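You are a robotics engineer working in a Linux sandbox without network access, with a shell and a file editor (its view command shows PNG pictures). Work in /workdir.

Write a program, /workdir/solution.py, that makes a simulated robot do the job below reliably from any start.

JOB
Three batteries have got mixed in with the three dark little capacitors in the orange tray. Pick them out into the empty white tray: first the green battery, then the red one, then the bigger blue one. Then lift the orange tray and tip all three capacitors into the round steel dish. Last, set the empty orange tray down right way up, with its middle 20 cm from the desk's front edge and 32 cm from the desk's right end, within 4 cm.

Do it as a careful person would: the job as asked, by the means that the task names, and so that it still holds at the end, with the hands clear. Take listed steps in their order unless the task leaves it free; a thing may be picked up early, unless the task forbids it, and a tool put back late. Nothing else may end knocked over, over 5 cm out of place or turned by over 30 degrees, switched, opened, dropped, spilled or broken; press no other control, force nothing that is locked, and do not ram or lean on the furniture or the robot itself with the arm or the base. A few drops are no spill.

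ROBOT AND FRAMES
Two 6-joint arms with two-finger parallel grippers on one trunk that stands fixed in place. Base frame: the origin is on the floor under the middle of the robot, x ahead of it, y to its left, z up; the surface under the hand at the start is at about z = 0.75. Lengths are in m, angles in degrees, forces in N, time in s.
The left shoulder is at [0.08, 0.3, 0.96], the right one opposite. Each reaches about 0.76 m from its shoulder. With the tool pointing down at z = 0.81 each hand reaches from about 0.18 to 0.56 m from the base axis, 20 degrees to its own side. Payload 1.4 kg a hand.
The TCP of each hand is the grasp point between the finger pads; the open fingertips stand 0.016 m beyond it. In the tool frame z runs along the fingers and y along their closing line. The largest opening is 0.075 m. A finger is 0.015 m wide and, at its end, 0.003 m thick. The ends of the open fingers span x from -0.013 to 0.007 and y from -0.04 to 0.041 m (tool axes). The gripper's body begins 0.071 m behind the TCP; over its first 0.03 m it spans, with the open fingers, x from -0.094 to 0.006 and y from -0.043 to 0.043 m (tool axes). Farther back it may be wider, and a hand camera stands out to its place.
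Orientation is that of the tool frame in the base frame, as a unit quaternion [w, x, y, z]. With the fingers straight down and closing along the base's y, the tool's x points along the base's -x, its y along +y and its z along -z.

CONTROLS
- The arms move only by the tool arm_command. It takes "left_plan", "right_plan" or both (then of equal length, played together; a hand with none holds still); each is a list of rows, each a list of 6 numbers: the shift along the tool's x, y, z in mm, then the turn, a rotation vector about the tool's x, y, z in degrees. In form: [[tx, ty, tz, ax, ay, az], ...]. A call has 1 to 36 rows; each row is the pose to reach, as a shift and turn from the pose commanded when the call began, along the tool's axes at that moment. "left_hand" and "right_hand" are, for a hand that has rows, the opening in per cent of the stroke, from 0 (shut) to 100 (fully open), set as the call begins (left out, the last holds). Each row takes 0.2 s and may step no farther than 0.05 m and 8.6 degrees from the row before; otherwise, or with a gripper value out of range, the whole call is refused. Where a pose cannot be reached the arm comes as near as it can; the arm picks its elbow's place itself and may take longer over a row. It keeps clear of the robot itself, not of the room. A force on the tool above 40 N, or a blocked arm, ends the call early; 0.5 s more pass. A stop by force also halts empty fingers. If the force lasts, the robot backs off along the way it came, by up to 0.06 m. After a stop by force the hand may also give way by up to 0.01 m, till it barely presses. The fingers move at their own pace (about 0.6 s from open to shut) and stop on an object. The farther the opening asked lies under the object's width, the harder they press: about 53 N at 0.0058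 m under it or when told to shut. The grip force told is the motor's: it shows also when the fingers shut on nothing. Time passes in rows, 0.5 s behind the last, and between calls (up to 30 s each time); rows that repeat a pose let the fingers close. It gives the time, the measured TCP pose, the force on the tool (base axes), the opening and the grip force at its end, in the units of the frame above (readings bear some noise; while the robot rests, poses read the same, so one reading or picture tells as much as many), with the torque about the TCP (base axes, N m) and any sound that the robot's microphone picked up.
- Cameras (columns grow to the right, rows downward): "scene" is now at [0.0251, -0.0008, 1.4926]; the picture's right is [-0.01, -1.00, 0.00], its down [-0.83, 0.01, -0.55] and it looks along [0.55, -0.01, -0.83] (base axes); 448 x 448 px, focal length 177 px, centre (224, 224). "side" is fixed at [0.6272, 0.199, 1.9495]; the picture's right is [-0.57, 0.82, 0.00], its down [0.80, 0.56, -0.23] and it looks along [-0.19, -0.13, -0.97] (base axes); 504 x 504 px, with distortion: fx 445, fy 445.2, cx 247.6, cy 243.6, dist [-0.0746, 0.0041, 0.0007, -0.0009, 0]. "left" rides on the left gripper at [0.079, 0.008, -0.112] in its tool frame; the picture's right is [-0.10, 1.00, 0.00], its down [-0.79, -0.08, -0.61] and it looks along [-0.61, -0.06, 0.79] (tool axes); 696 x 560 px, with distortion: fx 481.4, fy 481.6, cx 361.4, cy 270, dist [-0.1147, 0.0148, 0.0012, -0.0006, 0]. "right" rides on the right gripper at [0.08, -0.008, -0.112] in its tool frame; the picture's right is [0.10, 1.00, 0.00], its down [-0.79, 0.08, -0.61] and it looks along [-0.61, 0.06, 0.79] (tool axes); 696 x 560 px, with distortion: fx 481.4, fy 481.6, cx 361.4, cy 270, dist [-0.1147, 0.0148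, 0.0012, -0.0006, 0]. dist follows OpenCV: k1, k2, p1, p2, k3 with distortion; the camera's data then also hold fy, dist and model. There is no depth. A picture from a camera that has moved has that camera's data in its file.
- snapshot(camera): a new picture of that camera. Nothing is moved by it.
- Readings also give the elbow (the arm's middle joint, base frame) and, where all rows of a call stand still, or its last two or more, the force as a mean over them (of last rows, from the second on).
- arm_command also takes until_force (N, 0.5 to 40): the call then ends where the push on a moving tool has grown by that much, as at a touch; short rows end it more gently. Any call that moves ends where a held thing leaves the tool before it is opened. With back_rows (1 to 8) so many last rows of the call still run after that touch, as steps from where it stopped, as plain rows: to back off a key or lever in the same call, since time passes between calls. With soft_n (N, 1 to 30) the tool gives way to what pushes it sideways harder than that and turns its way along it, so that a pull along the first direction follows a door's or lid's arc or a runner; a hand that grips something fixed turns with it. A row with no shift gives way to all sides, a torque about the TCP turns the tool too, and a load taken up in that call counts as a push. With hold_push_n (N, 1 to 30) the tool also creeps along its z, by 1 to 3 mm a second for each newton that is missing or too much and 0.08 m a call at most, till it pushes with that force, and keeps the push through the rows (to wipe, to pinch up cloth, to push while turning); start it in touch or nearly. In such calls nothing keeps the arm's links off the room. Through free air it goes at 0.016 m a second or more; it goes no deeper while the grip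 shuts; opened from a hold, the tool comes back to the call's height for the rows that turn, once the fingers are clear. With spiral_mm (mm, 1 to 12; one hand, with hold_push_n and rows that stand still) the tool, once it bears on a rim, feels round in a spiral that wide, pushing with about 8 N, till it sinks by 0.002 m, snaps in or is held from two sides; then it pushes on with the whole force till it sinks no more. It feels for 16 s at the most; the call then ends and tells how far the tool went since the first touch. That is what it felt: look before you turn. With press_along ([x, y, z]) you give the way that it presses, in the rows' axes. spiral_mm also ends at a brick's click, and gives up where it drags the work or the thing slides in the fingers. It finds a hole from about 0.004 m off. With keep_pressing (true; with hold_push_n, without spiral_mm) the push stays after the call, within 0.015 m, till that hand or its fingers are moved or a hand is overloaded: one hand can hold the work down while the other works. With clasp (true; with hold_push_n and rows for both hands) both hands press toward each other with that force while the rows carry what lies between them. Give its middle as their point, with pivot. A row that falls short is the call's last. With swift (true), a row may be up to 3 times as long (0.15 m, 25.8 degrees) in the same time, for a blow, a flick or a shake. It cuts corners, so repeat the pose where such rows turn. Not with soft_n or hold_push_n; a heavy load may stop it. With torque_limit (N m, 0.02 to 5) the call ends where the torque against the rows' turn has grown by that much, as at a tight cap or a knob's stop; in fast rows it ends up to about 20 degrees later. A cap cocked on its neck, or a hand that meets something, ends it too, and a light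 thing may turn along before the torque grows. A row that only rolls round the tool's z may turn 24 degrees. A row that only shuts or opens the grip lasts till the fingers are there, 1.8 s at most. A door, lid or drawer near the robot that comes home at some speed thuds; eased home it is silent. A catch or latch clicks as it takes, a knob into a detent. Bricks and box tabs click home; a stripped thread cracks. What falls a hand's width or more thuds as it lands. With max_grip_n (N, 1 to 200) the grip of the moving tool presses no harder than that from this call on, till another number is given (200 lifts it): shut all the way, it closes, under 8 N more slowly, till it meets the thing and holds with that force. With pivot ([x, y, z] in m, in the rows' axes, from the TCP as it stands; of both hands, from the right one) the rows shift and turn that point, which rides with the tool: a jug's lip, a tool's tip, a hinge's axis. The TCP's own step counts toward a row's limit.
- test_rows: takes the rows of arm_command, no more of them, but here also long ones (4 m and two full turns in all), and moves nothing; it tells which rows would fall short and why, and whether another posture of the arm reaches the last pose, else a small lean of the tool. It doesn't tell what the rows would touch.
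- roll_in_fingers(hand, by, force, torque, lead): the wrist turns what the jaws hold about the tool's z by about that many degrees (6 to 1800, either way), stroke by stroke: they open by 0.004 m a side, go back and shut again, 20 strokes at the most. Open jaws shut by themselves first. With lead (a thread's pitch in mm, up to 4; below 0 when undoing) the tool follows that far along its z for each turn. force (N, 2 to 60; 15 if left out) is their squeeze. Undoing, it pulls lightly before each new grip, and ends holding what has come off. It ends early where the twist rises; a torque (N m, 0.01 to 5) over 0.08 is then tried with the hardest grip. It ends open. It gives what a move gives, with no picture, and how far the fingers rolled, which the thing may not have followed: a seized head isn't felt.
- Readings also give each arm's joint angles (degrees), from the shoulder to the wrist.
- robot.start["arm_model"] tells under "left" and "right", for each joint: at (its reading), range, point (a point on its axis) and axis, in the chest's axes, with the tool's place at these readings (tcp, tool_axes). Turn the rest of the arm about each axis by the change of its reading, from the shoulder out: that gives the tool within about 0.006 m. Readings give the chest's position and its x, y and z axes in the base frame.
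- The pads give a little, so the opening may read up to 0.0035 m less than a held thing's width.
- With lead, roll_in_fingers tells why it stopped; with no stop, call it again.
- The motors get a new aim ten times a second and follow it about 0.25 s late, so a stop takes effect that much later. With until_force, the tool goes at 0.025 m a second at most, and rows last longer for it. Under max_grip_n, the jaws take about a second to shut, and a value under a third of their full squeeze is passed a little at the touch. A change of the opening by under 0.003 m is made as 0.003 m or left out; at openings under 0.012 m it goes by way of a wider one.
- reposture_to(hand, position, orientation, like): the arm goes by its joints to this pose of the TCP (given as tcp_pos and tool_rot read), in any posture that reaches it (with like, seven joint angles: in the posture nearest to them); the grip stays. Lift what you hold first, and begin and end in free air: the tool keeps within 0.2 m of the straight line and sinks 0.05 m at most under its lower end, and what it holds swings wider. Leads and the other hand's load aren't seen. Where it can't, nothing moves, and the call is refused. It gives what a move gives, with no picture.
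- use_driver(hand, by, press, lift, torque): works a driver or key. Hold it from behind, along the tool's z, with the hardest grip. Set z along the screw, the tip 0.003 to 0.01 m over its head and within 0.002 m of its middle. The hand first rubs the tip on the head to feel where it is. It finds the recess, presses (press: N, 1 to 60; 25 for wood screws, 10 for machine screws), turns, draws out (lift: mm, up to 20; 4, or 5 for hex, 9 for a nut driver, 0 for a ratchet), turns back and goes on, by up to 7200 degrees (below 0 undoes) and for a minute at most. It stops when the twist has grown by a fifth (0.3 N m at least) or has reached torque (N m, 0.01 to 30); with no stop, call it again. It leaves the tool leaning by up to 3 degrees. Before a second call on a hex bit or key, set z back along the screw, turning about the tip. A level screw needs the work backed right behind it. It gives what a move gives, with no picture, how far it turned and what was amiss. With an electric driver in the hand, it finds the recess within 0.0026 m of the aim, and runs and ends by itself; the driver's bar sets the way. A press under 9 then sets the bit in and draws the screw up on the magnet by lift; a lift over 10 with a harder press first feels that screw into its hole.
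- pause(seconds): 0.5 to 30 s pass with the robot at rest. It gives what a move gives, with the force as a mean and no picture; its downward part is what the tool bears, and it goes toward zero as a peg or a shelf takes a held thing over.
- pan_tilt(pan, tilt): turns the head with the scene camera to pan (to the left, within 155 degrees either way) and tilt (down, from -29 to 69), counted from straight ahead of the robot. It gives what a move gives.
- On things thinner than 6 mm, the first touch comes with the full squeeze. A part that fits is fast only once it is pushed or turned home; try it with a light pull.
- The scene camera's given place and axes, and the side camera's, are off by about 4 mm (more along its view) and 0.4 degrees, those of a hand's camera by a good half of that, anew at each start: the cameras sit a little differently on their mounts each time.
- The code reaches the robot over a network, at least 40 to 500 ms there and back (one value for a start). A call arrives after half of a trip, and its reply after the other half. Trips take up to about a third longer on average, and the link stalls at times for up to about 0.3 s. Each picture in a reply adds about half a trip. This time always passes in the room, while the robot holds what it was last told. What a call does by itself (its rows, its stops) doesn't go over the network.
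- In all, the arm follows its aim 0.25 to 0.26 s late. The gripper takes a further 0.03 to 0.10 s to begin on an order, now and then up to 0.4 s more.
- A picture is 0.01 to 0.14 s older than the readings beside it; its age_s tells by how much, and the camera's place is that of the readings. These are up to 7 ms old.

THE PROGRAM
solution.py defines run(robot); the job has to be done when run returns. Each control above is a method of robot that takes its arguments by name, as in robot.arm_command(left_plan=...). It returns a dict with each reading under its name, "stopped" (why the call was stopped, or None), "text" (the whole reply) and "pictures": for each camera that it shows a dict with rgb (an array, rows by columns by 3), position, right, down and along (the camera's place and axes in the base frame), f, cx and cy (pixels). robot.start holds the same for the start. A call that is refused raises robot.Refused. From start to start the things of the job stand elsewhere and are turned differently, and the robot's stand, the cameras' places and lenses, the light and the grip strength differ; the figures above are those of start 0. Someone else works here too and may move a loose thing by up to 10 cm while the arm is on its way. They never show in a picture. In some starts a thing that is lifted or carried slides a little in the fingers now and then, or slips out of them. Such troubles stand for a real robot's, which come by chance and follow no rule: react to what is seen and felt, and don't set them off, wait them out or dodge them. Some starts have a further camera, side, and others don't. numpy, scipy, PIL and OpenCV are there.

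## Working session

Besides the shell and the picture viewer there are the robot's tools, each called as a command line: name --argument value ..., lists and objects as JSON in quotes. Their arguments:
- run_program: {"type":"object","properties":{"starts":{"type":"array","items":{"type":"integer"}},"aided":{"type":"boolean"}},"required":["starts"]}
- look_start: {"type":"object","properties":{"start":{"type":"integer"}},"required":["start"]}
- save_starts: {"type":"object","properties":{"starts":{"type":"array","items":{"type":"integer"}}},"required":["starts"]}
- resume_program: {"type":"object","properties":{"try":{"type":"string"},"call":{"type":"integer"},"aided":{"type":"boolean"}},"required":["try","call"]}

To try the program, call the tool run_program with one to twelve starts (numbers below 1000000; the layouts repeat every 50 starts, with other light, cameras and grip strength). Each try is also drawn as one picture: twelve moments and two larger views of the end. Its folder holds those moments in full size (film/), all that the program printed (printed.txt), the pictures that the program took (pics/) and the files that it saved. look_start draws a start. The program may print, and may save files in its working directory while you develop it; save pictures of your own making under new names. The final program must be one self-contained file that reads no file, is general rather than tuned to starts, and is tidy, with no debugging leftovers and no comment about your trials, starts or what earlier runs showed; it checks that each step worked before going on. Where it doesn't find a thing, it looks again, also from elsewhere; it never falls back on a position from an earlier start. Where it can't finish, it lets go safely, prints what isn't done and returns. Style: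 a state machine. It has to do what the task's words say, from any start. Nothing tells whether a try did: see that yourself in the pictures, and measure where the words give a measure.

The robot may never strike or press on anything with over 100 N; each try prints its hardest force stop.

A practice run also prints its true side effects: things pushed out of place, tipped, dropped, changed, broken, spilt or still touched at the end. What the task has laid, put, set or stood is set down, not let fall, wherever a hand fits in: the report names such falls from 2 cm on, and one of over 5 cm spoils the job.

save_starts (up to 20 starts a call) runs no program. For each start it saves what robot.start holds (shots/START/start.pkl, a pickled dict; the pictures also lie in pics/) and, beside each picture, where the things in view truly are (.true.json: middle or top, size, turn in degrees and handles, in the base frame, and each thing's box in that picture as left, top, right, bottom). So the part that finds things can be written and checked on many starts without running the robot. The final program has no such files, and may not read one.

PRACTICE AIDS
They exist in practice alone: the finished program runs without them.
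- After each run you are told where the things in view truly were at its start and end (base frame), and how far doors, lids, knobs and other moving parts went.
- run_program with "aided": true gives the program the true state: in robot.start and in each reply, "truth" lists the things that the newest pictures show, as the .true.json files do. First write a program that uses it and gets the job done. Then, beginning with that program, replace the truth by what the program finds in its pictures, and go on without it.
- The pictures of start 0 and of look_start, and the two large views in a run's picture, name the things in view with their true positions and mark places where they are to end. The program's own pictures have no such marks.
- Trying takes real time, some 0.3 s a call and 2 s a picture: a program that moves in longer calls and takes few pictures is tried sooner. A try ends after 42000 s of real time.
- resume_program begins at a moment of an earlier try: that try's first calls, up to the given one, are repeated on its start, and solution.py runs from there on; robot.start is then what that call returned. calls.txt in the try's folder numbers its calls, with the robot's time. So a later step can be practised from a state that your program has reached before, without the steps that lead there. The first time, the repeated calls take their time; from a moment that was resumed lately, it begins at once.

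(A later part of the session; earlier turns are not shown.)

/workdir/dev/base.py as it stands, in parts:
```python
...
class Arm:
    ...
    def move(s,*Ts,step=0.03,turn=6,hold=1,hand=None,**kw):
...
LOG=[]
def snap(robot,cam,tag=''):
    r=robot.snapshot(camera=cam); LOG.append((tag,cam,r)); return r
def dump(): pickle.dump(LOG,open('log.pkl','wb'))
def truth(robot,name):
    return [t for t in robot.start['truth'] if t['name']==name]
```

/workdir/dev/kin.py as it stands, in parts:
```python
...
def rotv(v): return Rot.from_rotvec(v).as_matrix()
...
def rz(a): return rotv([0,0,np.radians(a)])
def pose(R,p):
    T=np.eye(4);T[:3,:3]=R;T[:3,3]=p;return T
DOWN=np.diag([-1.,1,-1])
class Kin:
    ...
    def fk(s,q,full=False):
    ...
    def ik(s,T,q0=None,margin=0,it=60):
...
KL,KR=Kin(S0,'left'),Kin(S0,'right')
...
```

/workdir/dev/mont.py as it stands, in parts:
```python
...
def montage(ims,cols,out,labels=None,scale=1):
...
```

View /workdir/dev/m1.png

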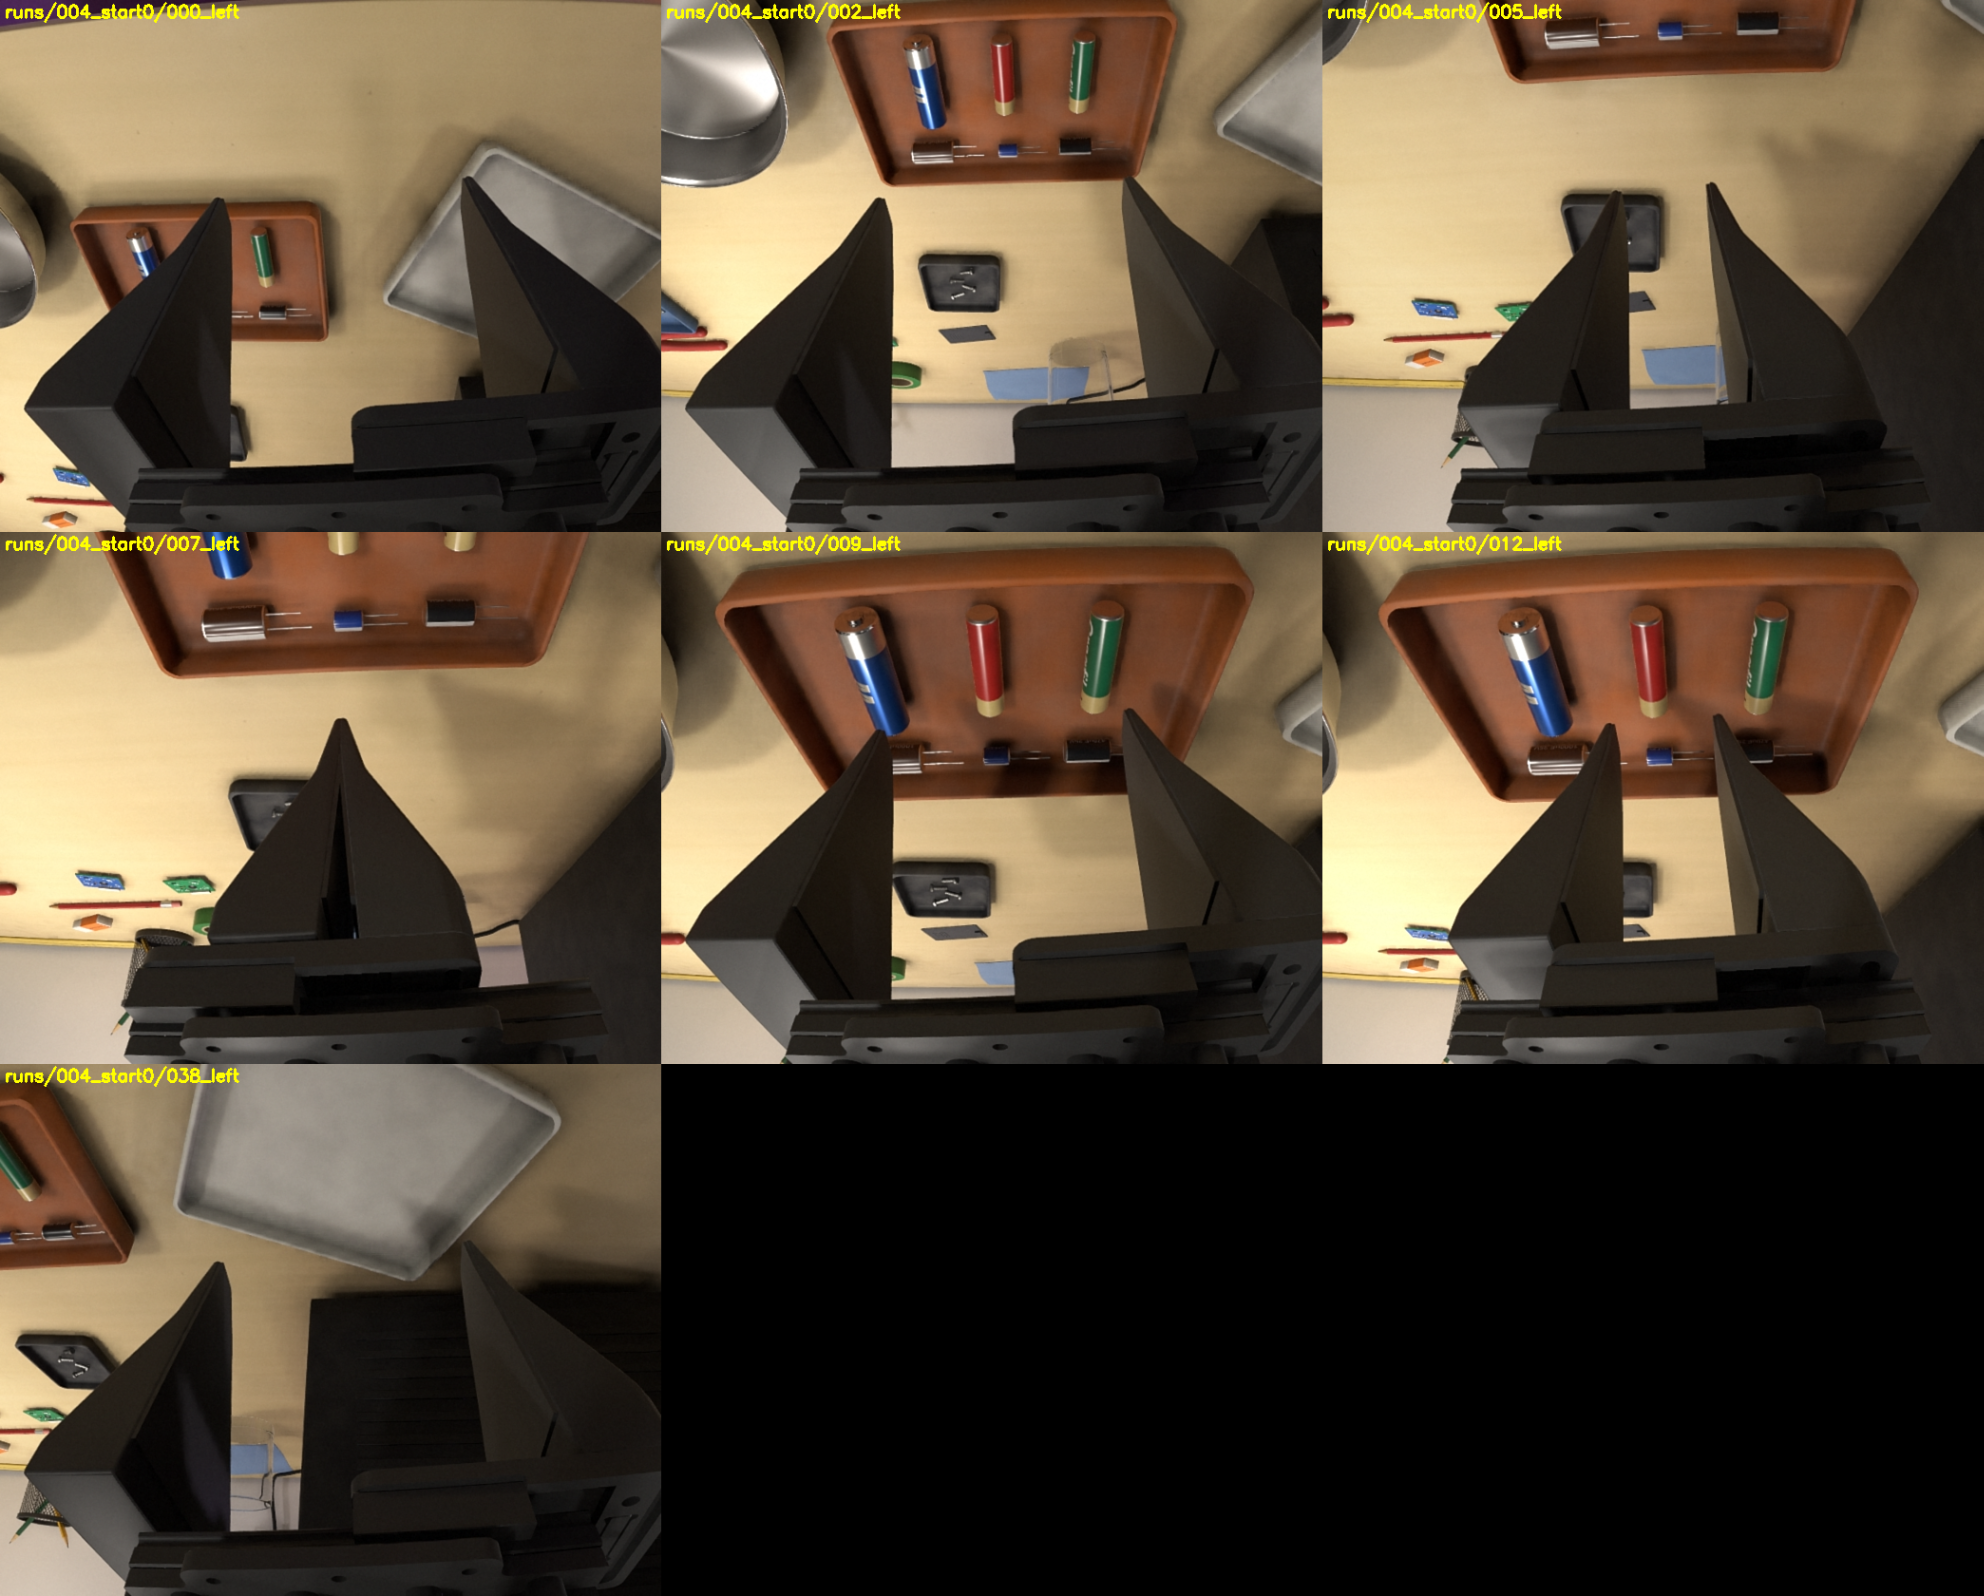

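```bash
cd /workdir && ls -la runs/004_start0/film | head -20; python3 -c "
import cv2;print(cv2.imread('runs/004_start0/film.png').shape)"
```

```text
total 2032
drwxr-xr-x 2 agent agent   4096 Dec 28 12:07 .
drwxr-xr-x 4 agent agent   4096 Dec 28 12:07 ..
-rw-r--r-- 1 agent agent 180749 Jan  1  1970 00_0s.png
-rw-r--r-- 1 agent agent 182651 Jan  1  1970 01_2s.png
-rw-r--r-- 1 agent agent 182651 Jan  1  1970 02_2s.png
-rw-r--r-- 1 agent agent 160565 Jan  1  1970 03_8s.png
-rw-r--r-- 1 agent agent 160252 Jan  1  1970 04_13s.png
-rw-r--r-- 1 agent agent 160490 Jan  1  1970 05_18s.png
-rw-r--r-- 1 agent agent 160490 Jan  1  1970 06_18s.png
-rw-r--r-- 1 agent agent 160357 Jan  1  1970 07_24s.png
-rw-r--r-- 1 agent agent 159662 Jan  1  1970 08_30s.png
-rw-r--r-- 1 agent agent 179563 Jan  1  1970 09_32s.png
-rw-r--r-- 1 agent agent 179563 Jan  1  1970 10_32s.png
-rw-r--r-- 1 agent agent 179492 Jan  1  1970 11_32s.png
(1000, 1280, 3)
```

View /workdir/runs/004_start0/film.png

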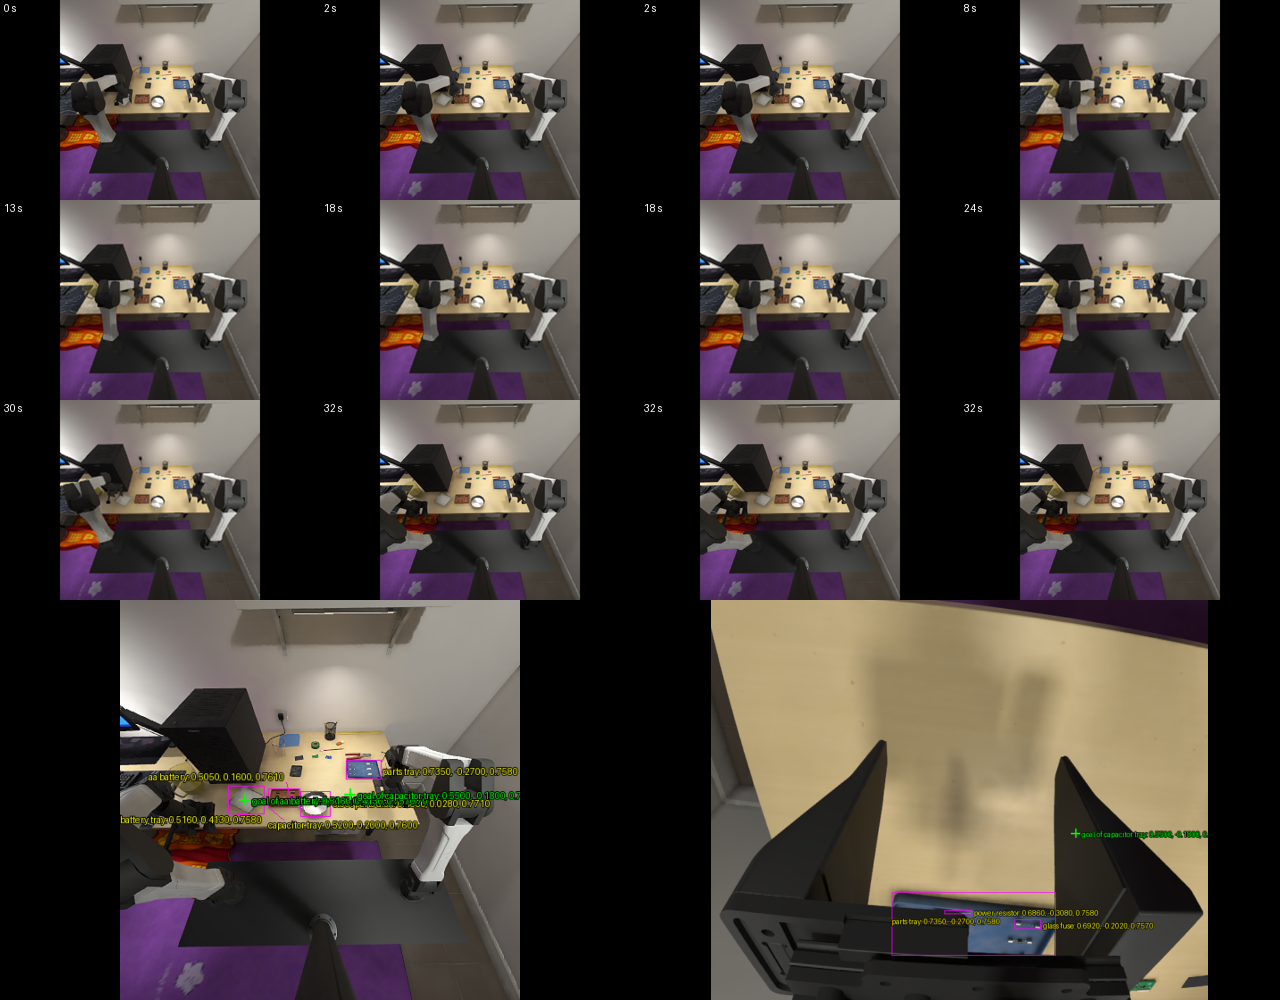

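```bash
cd /workdir && cat > dev/cam.py <<'E'
import numpy as np,cv2,pickle,json,glob
def project(pic,P):
    R=np.array([pic['right'],pic['down'],pic['along']]);q=(np.asarray(P)-pic['position'])@R.T
    x,y=q[...,0]/q[...,2],q[...,1]/q[...,2]
    k1,k2,p1,p2,k3=pic.get('dist') or [0]*5
    r=x*x+y*y;g=1+k1*r+k2*r*r+k3*r**3
    return np.stack([pic['f']*(x*g+2*p1*x*y+p2*(r+2*x*x))+pic['cx'],pic.get('fy',pic['f'])*(y*g+p1*(r+2*y*y)+2*p2*x*y)+pic['cy']],-1)
def top(pic,x0,x1,y0,y1,z=.75,res=.002):
    X,Y=np.meshgrid(np.arange(x1,x0,-res),np.arange(y1,y0,-res),indexing='ij')
    uv=project(pic,np.stack([X,Y,X*0+z],-1)).astype(np.float32)
    return cv2.remap(np.ascontiguousarray(pic['rgb'][...,::-1]),uv[...,0],uv[...,1],cv2.INTER_CUBIC)
def things(i):
    out=[]
    for f in glob.glob(f'/workdir/shots/{i}/pics/*.true.json'):
        for t in json.load(open(f))['things']:
            t.pop('box',None)
            if t not in out: out.append(t)
    return out
def start(i): return pickle.load(open(f'/workdir/shots/{i}/start.pkl','rb'))
def loadpic(f):
    p=json.load(open(f[:-4]+'.json'));p['rgb']=cv2.imread(f)[...,::-1].copy();return p
E
cd dev; python3 - <<'E'
from cam import *; from mont import montage
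ims=[]
for pic,o in ((loadpic('../runs/004_start0/pics/040_scene.png'),(.52,.2)),(start(10)['pictures']['side'],(.52,.15))):
    fx,ry=o[0]-.17,o[1]-.7
    im=top(pic,fx-.1,fx+.6,ry-.1,ry+1.4,res=.002)
    for k in range(0,15): cv2.line(im,(700-k*50,0),(700-k*50,350),(0,255,0) if k%5==0 else (90,90,90),1)
    for k in range(0,7): cv2.line(im,(0,300-k*50),(750,300-k*50),(0,255,0) if k%5==0 else (90,90,90),1)
    ims.append(im)
montage(ims,1,'m1.png',scale=1.5)
E
```

```text
Traceback (most recent call last):
  File "<stdin>", line 5, in <module>
  File "/workdir/dev/cam.py", line 10, in top
    uv=project(pic,np.stack([X,Y,X*0+z],-1)).astype(np.float32)
       ~~~~~~~^^^^^^^^^^^^^^^^^^^^^^^^^^^^^^
  File "/workdir/dev/cam.py", line 5, in project
    k1,k2,p1,p2,k3=pic.get('dist') or [0]*5
                   ^^^^^^^^^^^^^^^^^^^^^^^^
ValueError: The truth value of an array with more than one element is ambiguous. Use a.any() or a.all()
```

View /workdir/dev/m1.png

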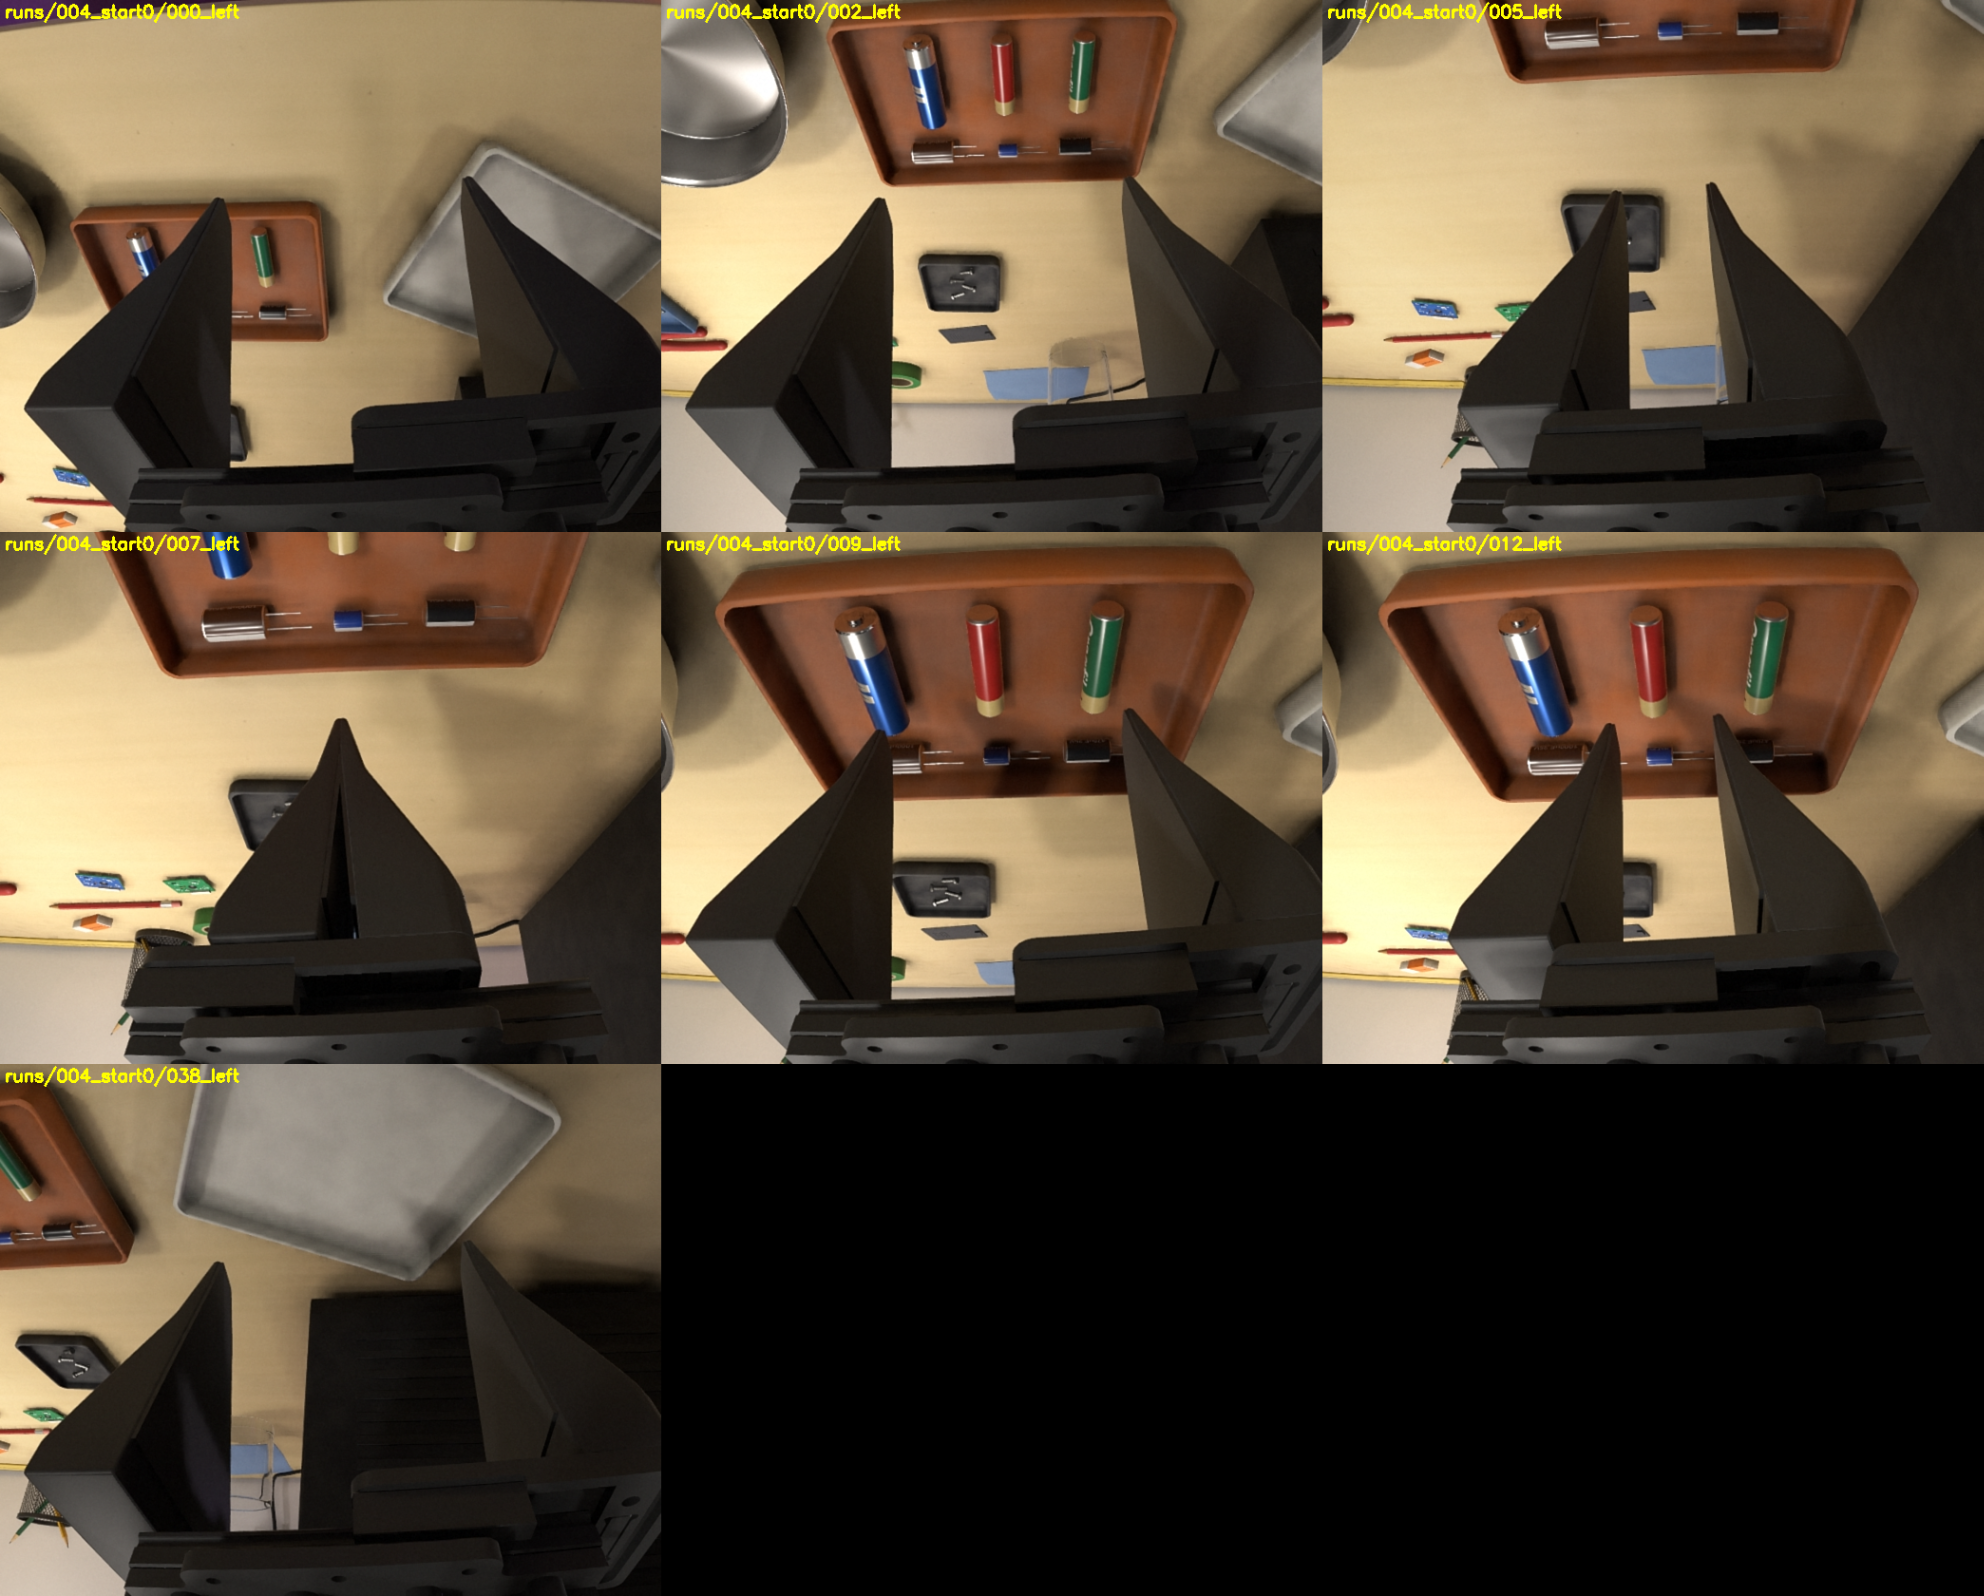

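```bash
cd /workdir/dev; sed -i "s/pic.get('dist') or \[0\]\*5/pic.get('dist',[0]*5)/" cam.py; rm m1.png; python3 - <<'E'
from cam import *; from mont import montage
ims=[]
for pic,o in ((loadpic('../runs/004_start0/pics/040_scene.png'),(.52,.2)),(start(10)['pictures']['side'],(.52,.15))):
    fx,ry=o[0]-.17,o[1]-.7
    im=top(pic,fx-.1,fx+.6,ry-.1,ry+1.4,res=.002)
    for k in range(0,15): cv2.line(im,(700-k*50,0),(700-k*50,350),(0,255,0) if k%5==0 else (90,90,90),1)
    for k in range(0,7): cv2.line(im,(0,300-k*50),(750,300-k*50),(0,255,0) if k%5==0 else (90,90,90),1)
    ims.append(im)
montage(ims,1,'m1.png',scale=1.3)
E
```

```text
(no output)
```

View /workdir/dev/m1.png

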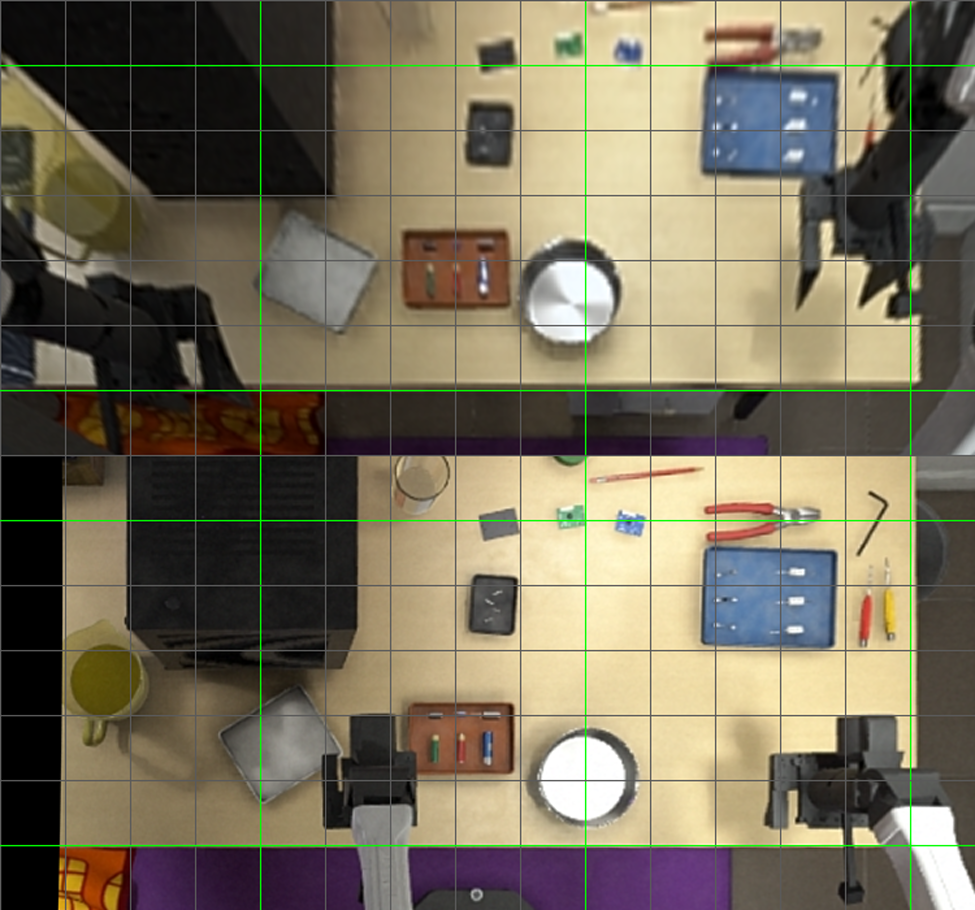

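```bash
cd /workdir/dev; cat > pours.py <<'E'
from kin import *
import itertools,sys
# hand spheres (tool frame)
HS=np.array([[0.079,0,-.112,.025],[0.04,0,-.125,.012],[-.08,.04,-.085,.02],[-.08,-.04,-.085,.02],[-.01,.04,-.085,.02],[-.01,-.04,-.085,.02],[-.044,0,-.12,.045],[-.044,0,-.17,.04],[-.1,0,-.167,.035]])
def clear(K,q,dish,edge):
    T,P,A=K.fk(q,True)
    S=np.c_[HS[:,:3]@T[:3,:3].T+T[:3,3],HS[:,3]]
    S=np.r_[S,[[*P[3],.045],[*(P[3]+P[2])/2,.035]]]
    dz=np.hypot(np.maximum(S[:,2]-.75,0),np.maximum(edge-S[:,0],0))-S[:,3]
    dd=np.hypot(np.maximum(S[:,2]-.792,0),np.maximum(np.hypot(*(S[:,:2]-dish).T)-.075,0))-S[:,3]
    return min(dz.min(),dd.min())
def grasp(wall,s,th):
    # tray frame: x short, y long; lean direction u along wall; returns tool pose in tray frame
    n={'L':(0,.0785),'R':(0,-.0785),'N':(-.0535,0),'F':(.0535,0)}[wall[0]]
    yaw={'L+':0,'L-':180,'R+':0,'R-':180,'N+':90,'N-':-90}[wall]
    u=rz(yaw)[:,0]
    return pose(rz(yaw)@ry(-th)@DOWN,np.array([*n,.02])+u*s)
CASES=[((.363,-.04),.3),((.41,-.1),.3),((.468,.028),.35),((.569,0),.4),((.647,-.095),.4),((.547,-.06),.4),((.484,.011),.4)]
def best(K,G,corner,bias,al,dish,edge,h=.80):
    c=np.array([corner[0]*.052,corner[1]*.077,.02])
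    a=np.radians(bias); d=np.array([corner[0]*np.sin(a),corner[1]*np.cos(a),0])
    res=(-9,None,None)
    for psi in range(0,360,15):
        R=rz(psi)@rz(-np.degrees(np.arctan2(d[1],d[0])))@rotv(np.cross([0,0,1],d)*np.radians(al))
        T=pose(R,np.array([*dish,h])-R@c)@G
        w=T[:3,3]-.167*T[:3,2]-.044*T[:3,0]
        if np.linalg.norm(w-K.pt[1])>.62: continue
        q,e=K.ik(T,it=25)
        if e>1e-3: continue
        m=np.minimum(q-K.rng[:,0],K.rng[:,1]-q); m[2]-=25
        sc=min(m.min()/10,clear(K,q,np.array(dish),edge)/.02)
        if sc>res[0]: res=(sc,psi,q)
    return res
if __name__=='__main__':
  K={'L':KL,'R':KR}[sys.argv[1]];al=float(sys.argv[2])
  for wall in ('L+','R+','N+','N-'):
    for th in (0,25):
      for s in (-.03,):
        G=grasp(wall,s,th)
        for corner in itertools.product((1,-1),(1,-1)):
          for bias in (20,45,70):
            r=best(K,G,corner,bias,al,*CASES[2])
            if r[0]<0: continue
            rs=[best(K,G,corner,bias,al,*c) for c in CASES]
            if min(r[0] for r in rs)>-.5: print(sys.argv[1],wall,th,s,corner,bias,' '.join('%4.1f@%3s'%r[:2] for r in rs),rs[2][2].round(),flush=True)
E
(timeout 550 python3 pours.py L 120 > pL.txt & timeout 550 python3 pours.py R 120 > pR.txt; wait); cat pL.txt pR.txt
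```

```text
(no output)
```

```bash
cd /workdir/dev; cat > pours2.py <<'E'
from pours import *
K={'L':KL,'R':KR}[sys.argv[1]];al=float(sys.argv[2])
for wall in ('L+','R+','N+','N-'):
    for th in (-25,0,25):
      for s in (-.03,):
        G=grasp(wall,s,th)
        for corner in itertools.product((1,-1),(1,-1)):
          for bias in (15,45,75):
            r=best(K,G,corner,bias,al,*CASES[2])
            if r[0]<-1.5: continue
            rs=[best(K,G,corner,bias,al,*c) for c in CASES]
            print(sys.argv[1],wall,th,s,corner,bias,' '.join('%4.1f@%3s'%r[:2] for r in rs),rs[2][2].round(),flush=True)
E
time (timeout 550 python3 pours2.py L 110 > pL.txt & timeout 550 python3 pours2.py R 110 > pR.txt; wait); cat pL.txt pR.txt | cut -c1-150
```

```text
L L+ -25 -0.03 (-1, 1) 45 -9.0@None -1.2@ 90 -1.2@105 -1.2@225 -1.2@180 -1.2@225 -1.2@105 [ 12.  71.  93. -83.  10.  51.]
L L+ -25 -0.03 (-1, 1) 75  1.1@195 -0.5@180 -1.0@195 -1.2@105 -1.2@195 -1.2@150  0.6@195 [ 50.  51. 127. -80. 148.  21.]
L L+ -25 -0.03 (-1, -1) 45  1.2@ 75  2.4@ 75  1.7@ 90  2.8@105  4.0@120  3.4@ 90  2.0@ 90 [ 10.  46. 112. -71.  28. -38.]
L L+ -25 -0.03 (-1, -1) 75  0.7@105  1.1@180  0.7@ 90  0.8@210  0.7@195  1.1@195  0.7@105 [ 10.  63.  76. -35.  17. -28.]
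L L+ 25 -0.03 (1, 1) 75  0.2@ 60  0.2@ 60  0.2@ 75  0.2@ 75 -9.0@None -9.0@None  0.2@ 75 [10. 58. 92. 14.  4. 91.]
L R+ -25 -0.03 (-1, 1) 45  1.4@195  2.0@195  1.8@210  2.8@195  3.8@165  3.5@195  1.9@210 [ 57.  49. 104. -68. 160.  37.]
L R+ -25 -0.03 (-1, 1) 75  2.2@165  2.5@165  1.6@165  1.4@135  0.7@ 90  1.9@150  2.2@180 [ 59.  45. 122. -72. 128.  17.]
L R+ -25 -0.03 (-1, -1) 45 -9.0@None -0.5@180 -0.9@180 -1.2@180 -1.2@105 -1.2@ 60  0.6@180 [ 55.  67. 101. -84. 163. -47.]
L R+ -25 -0.03 (-1, -1) 75  1.2@180 -0.5@180 -0.8@180 -1.2@210 -1.2@180 -1.2@180  0.8@180 [ 52.  52. 121. -75. 148.  -7.]
L R+ 25 -0.03 (1, 1) 75  0.6@195  0.3@195  0.4@210 -9.0@None -9.0@None  0.3@210  0.4@210 [ 59.  50. 107.  73. 174. -55.]
L N+ -25 -0.03 (1, -1) 15  1.3@ 75  1.8@180  1.3@195  1.3@105  1.3@195  1.4@195  1.7@195 [ 51.  35. 137. -69. 162.  -1.]
L N+ -25 -0.03 (1, -1) 45  0.3@ 60  1.3@ 60  1.0@ 75  2.4@ 90  3.2@105  2.4@ 90  1.3@ 75 [ 11.  49. 112. -78.  13. -35.]
L N+ -25 -0.03 (-1, -1) 15  1.0@195  0.5@180  0.1@195 -0.0@105 -0.0@135 -0.0@105  1.4@195 [ 51.  45. 131. -77. 149.  21.]
L N+ -25 -0.03 (-1, -1) 45 -9.0@None -0.4@ 90 -0.4@105 -0.3@225 -0.4@195 -0.4@135 -0.4@105 [ 10.  70.  90. -81.   8.  53.]
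L N+ 25 -0.03 (-1, 1) 15  0.3@ 60  0.3@ 60  0.2@ 75  0.2@ 75 -9.0@None -9.0@None  0.3@ 75 [ 9. 57. 88. 36.  4. 75.]
L N- -25 -0.03 (1, 1) 15  2.1@180  2.4@165  1.6@180  1.3@150  1.3@ 90  1.6@150  2.4@180 [ 56.  44. 120. -68. 140.  19.]
L N- -25 -0.03 (1, 1) 45  0.2@195  1.6@195  0.9@210  2.5@210  3.2@195  2.3@195  1.3@210 [ 56.  46. 119. -79. 158.  37.]
L N- -25 -0.03 (-1, 1) 15  1.1@165  0.5@180  0.2@180 -0.0@210 -0.0@180 -0.0@180  1.5@180 [ 54.  48. 122. -71. 150.  -7.]
L N- -25 -0.03 (-1, 1) 45 -9.0@None  0.2@165 -0.1@180 -0.3@195 -0.4@ 90 -0.4@150  1.2@180 [ 57.  65.  99. -81. 165. -48.]
L N- 25 -0.03 (1, -1) 15 -9.0@None  0.3@195  0.2@ 75 -9.0@None -9.0@None -9.0@None -9.0@None [ 9. 81. 30. 66.  4. 78.]
R L+ -25 -0.03 (-1, 1) 45 -9.0@None -9.0@None -0.9@180 -1.2@180 -1.2@285 -1.2@180  0.6@180 [ 59.  73.  85. -75. 166. -49.]
R L+ -25 -0.03 (-1, 1) 75  0.7@180 -0.7@165 -0.8@180 -1.2@150 -1.2@165 -1.2@240  0.8@180 [ 57.  56. 108. -65. 153.  -6.]
R L+ -25 -0.03 (-1, -1) 45  0.3@165  0.4@150  2.1@165  2.9@165  3.7@150  2.6@150  2.0@165 [ 60.  49. 105. -67. 148.  39.]
R L+ -25 -0.03 (-1, -1) 75  2.2@180  1.2@180  2.2@195  1.4@225  0.7@255  1.3@255  2.3@195 [ 63.  51. 108. -63. 131.  18.]
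R R+ -25 -0.03 (-1, 1) 45  0.4@285  0.5@270  2.0@270  2.8@255  3.2@255  2.2@255  2.2@270 [ 18.  47. 108. -68.  35. -39.]
R R+ -25 -0.03 (-1, 1) 75  0.7@255  0.7@240  1.2@165  0.8@150  0.7@225  1.2@150  1.1@165 [ 52.  37. 138. -70. 163.   0.]
R R+ -25 -0.03 (-1, -1) 45 -9.0@None -9.0@None -1.2@255 -1.2@135 -1.2@240 -1.2@255 -1.2@255 [ 18.  72.  88. -76.  16.  47.]
R R+ -25 -0.03 (-1, -1) 75  0.2@165 -1.2@150 -0.8@180 -1.2@255 -1.2@255 -1.2@165  0.7@180 [ 51.  52. 124. -80. 134.  18.]
R R+ 25 -0.03 (1, 1) 75  0.5@285  0.8@270  0.2@285 -9.0@None -9.0@None  0.3@270 -9.0@None [15. 57. 92. 86.  7. 49.]
R N+ -25 -0.03 (1, -1) 15  1.4@180  1.3@165  1.9@195  1.3@210  1.3@165  1.4@195  2.6@180 [ 58.  44. 120. -69. 126.  17.]
R N+ -25 -0.03 (1, -1) 45 -9.0@None -9.0@None  1.6@150  2.5@150  2.6@150  1.5@150  1.5@150 [ 60.  52. 105. -72. 162.  36.]
R N+ -25 -0.03 (-1, -1) 15  1.2@180  0.2@165  0.2@180 -0.0@150 -0.0@255 -0.0@240  1.5@180 [ 58.  52. 109. -62. 154.  -5.]
R N+ -25 -0.03 (-1, -1) 45 -9.0@None -9.0@None -0.1@180 -0.3@165 -0.3@210 -0.3@165  1.2@180 [ 61.  72.  82. -72. 168. -50.]
R N- -25 -0.03 (1, 1) 15  1.3@270  1.3@255  1.3@180  1.3@255  1.3@225  1.4@165  1.5@165 [ 50.  38. 134. -75. 146.  -8.]
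R N- -25 -0.03 (1, 1) 45 -9.0@None -9.0@None  1.5@285  2.4@270  2.9@255  1.8@270  1.6@285 [ 18.  50. 108. -73.  21. -37.]
R N- -25 -0.03 (-1, 1) 15  0.3@165  0.1@150  0.2@180 -0.0@255 -0.0@255 -0.0@135  1.4@165 [ 51.  46. 128. -78. 134.  18.]
R N- -25 -0.03 (-1, 1) 45 -9.0@None -9.0@None -0.3@255 -0.3@135 -0.4@195 -0.4@255 -0.4@255 [ 17.  70.  86. -73.  14.  48.]
R N- 25 -0.03 (1, -1) 15 -9.0@None  0.5@270  0.0@150 -9.0@None -9.0@None  0.3@270 -9.0@None [  63.   72.   53.   13.  174. -118.]
real	0m26.788s
user	0m50.241s
sys	0m0.063s
```

```bash
cd /workdir/dev; python3 - <<'E'
from cam import *; from mont import montage
ims=[];rows=[]
for i in range(60):
    s=start(i)
    out=[]
    for c in ('left','right','scene'):
        p=s['pictures'][c];im=p['rgb'].astype(float)
        if c=='scene':
            o=[t for t in things(i) if t['name']=='capacitor tray'][0]['centre']
            im=top(p,o[0]-.15,o[0]+.15,o[1]-.5,o[1]+.1)[...,::-1].astype(float)
        L=np.log(im+4);a=L[...,0]-L[...,1];b=L[...,2]-L[...,1]
        m=im[...,1]>90
        out+=[np.median(a[m]),np.median(b[m]),np.median(im[...,1][m]),p['f']]
    rows.append(out)
rows=np.array(rows);np.set_printoptions(precision=2,suppress=True,linewidth=200)
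print(rows.min(0),rows.mean(0),rows.max(0),sep='\n')
for k in (rows[:,0].argmin(),rows[:,0].argmax(),rows[:,1].argmin(),rows[:,2].argmax()):
    im=start(k)['pictures']['left']['rgb'].astype(np.float32);im=cv2.GaussianBlur(im,(0,0),1)
    L=np.log(im+4);a=L[...,0]-L[...,1]-rows[k,0];b=L[...,2]-L[...,1]-rows[k,1]
    g=lambda v:cv2.applyColorMap(np.clip(128+v*200,0,255).astype(np.uint8),cv2.COLORMAP_TURBO)
    ims+=[im[...,::-1].astype(np.uint8),g(a),g(b)]
montage([ims[j] for j in (0,3,6,9,1,4,7,10,2,5,8,11)],4,'m1.png',scale=.55)
E
```

```text
[ -0.01  -0.34 119.   481.4    0.06  -0.35 140.   481.4    0.04  -0.32 161.   167.  ]
[  0.12  -0.29 143.85 481.4    0.11  -0.3  165.45 481.4    0.1   -0.27 190.75 197.05]
[  0.18  -0.22 179.   481.4    0.16  -0.26 189.   481.4    0.17  -0.23 235.   232.2 ]
```

View /workdir/dev/m1.png

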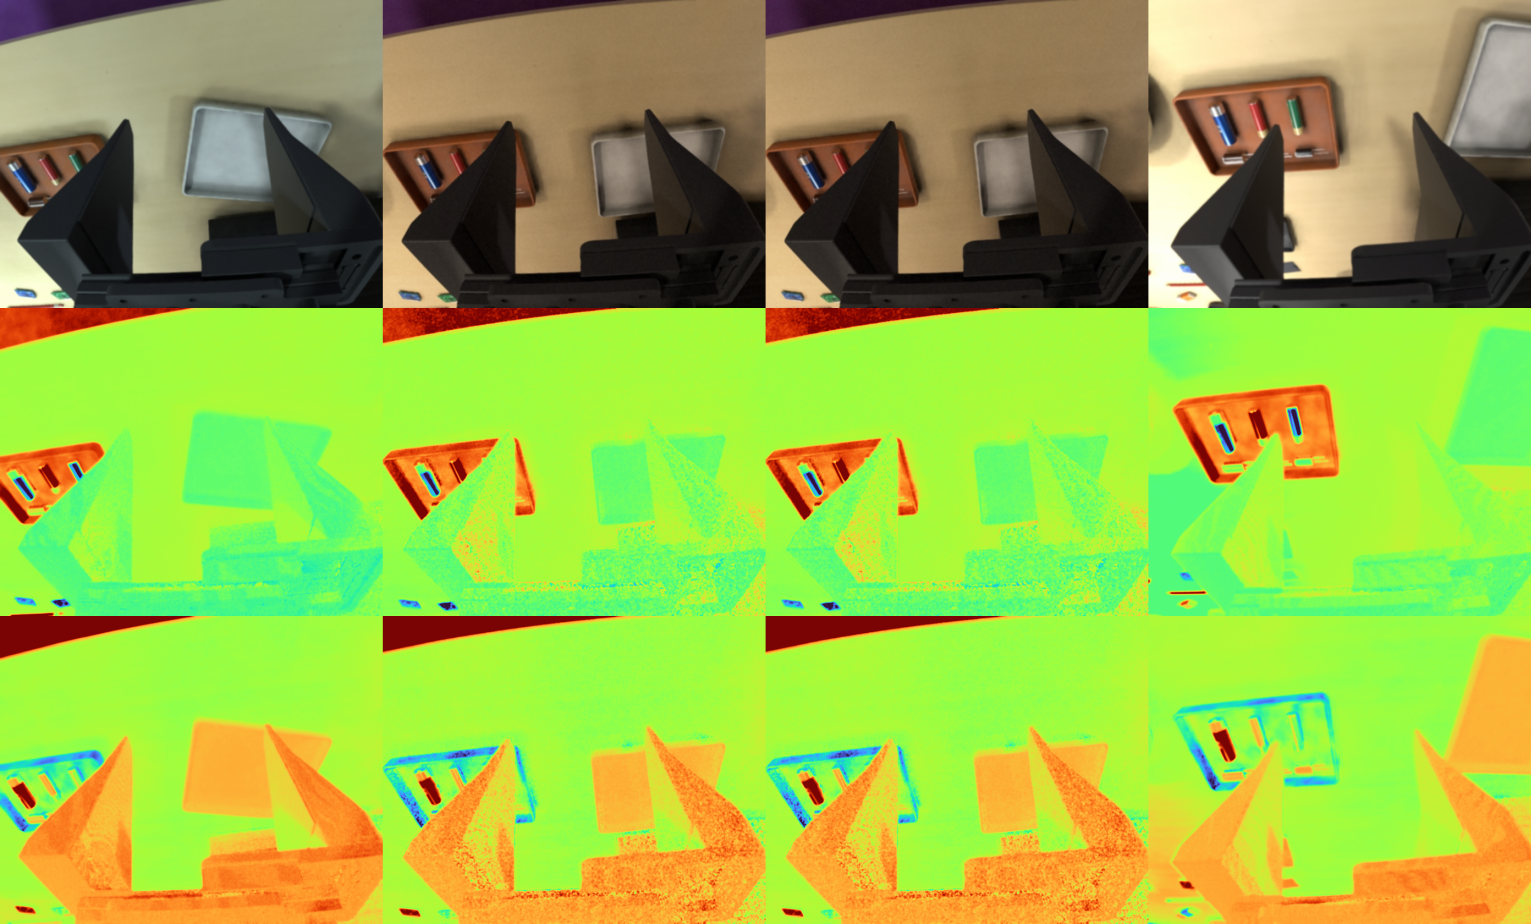

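```bash
cd /workdir && cat dev/base.py > solution.py; cat >> solution.py <<'E'
def run(robot):
    L=Arm(robot,'left');R=Arm(robot,'right')
    g=lambda n:np.array(truth(robot,n)[0]['centre'])
    o,w,d=g('capacitor tray'),g('battery tray'),g('steel parts dish')
    def S(A,tag):
        r=robot.snapshot(camera=A.side);r['read']=A.last;r['cmd']=A.cmd;LOG.append((tag,A.side,r))
    P=lambda th,p,yaw=0:pose(rz(yaw)@ry(-th)@DOWN,p)
    L.move(P(10,[.27,.42,.95]));snap(robot,'scene','park')
    L.move(P(20,[w[0]-.10,w[1],.88]));S(L,'white')
    L.move(P(25,[w[0]-.03,w[1],.81]),hand=14);S(L,'white')
    L.move(P(25,[w[0]-.05,w[1],.86]),P(20,[o[0]-.10,o[1],.88]),hand=100);S(L,'orange')
    L.move(P(25,[o[0]-.03,o[1]+.04,.82]),hand=42);S(L,'orange')
    L.move(P(25,[o[0]-.02,o[1]-.04,.80]));S(L,'orange')
    L.move(P(25,[o[0]-.05,o[1],.87]),P(20,[d[0]-.11,d[1]+.02,.89],-20),hand=100);S(L,'dish')
    L.move(P(-20,[o[0]-.07,o[1]-.02,.87],80),hand=40);S(L,'orange')
    L.move(P(-25,[o[0]-.055,o[1],.81],88));S(L,'orange')
    L.move(P(-20,[o[0]-.07,o[1]-.02,.87],80),P(10,[.3,.35,.93]))
    R.move(P(10,[d[0]-.12,d[1]-.1,.92],35));S(R,'dish')
    R.move(P(20,[o[0]-.14,o[1]-.1,.90],30));S(R,'orange')
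    R.move(P(20,[o[0]-.02,o[1]-.42,.88],0),P(20,[o[0]-.02,o[1]-.42,.79],0),hand=30);S(R,'desk')
    for k in range(10):
        T=R.cmd.copy();T[2,3]-=.005;R.move(T)
    T=R.cmd.copy();T[2,3]+=.1;R.move(T)
    dump()
E
```

```text
(no output)
```

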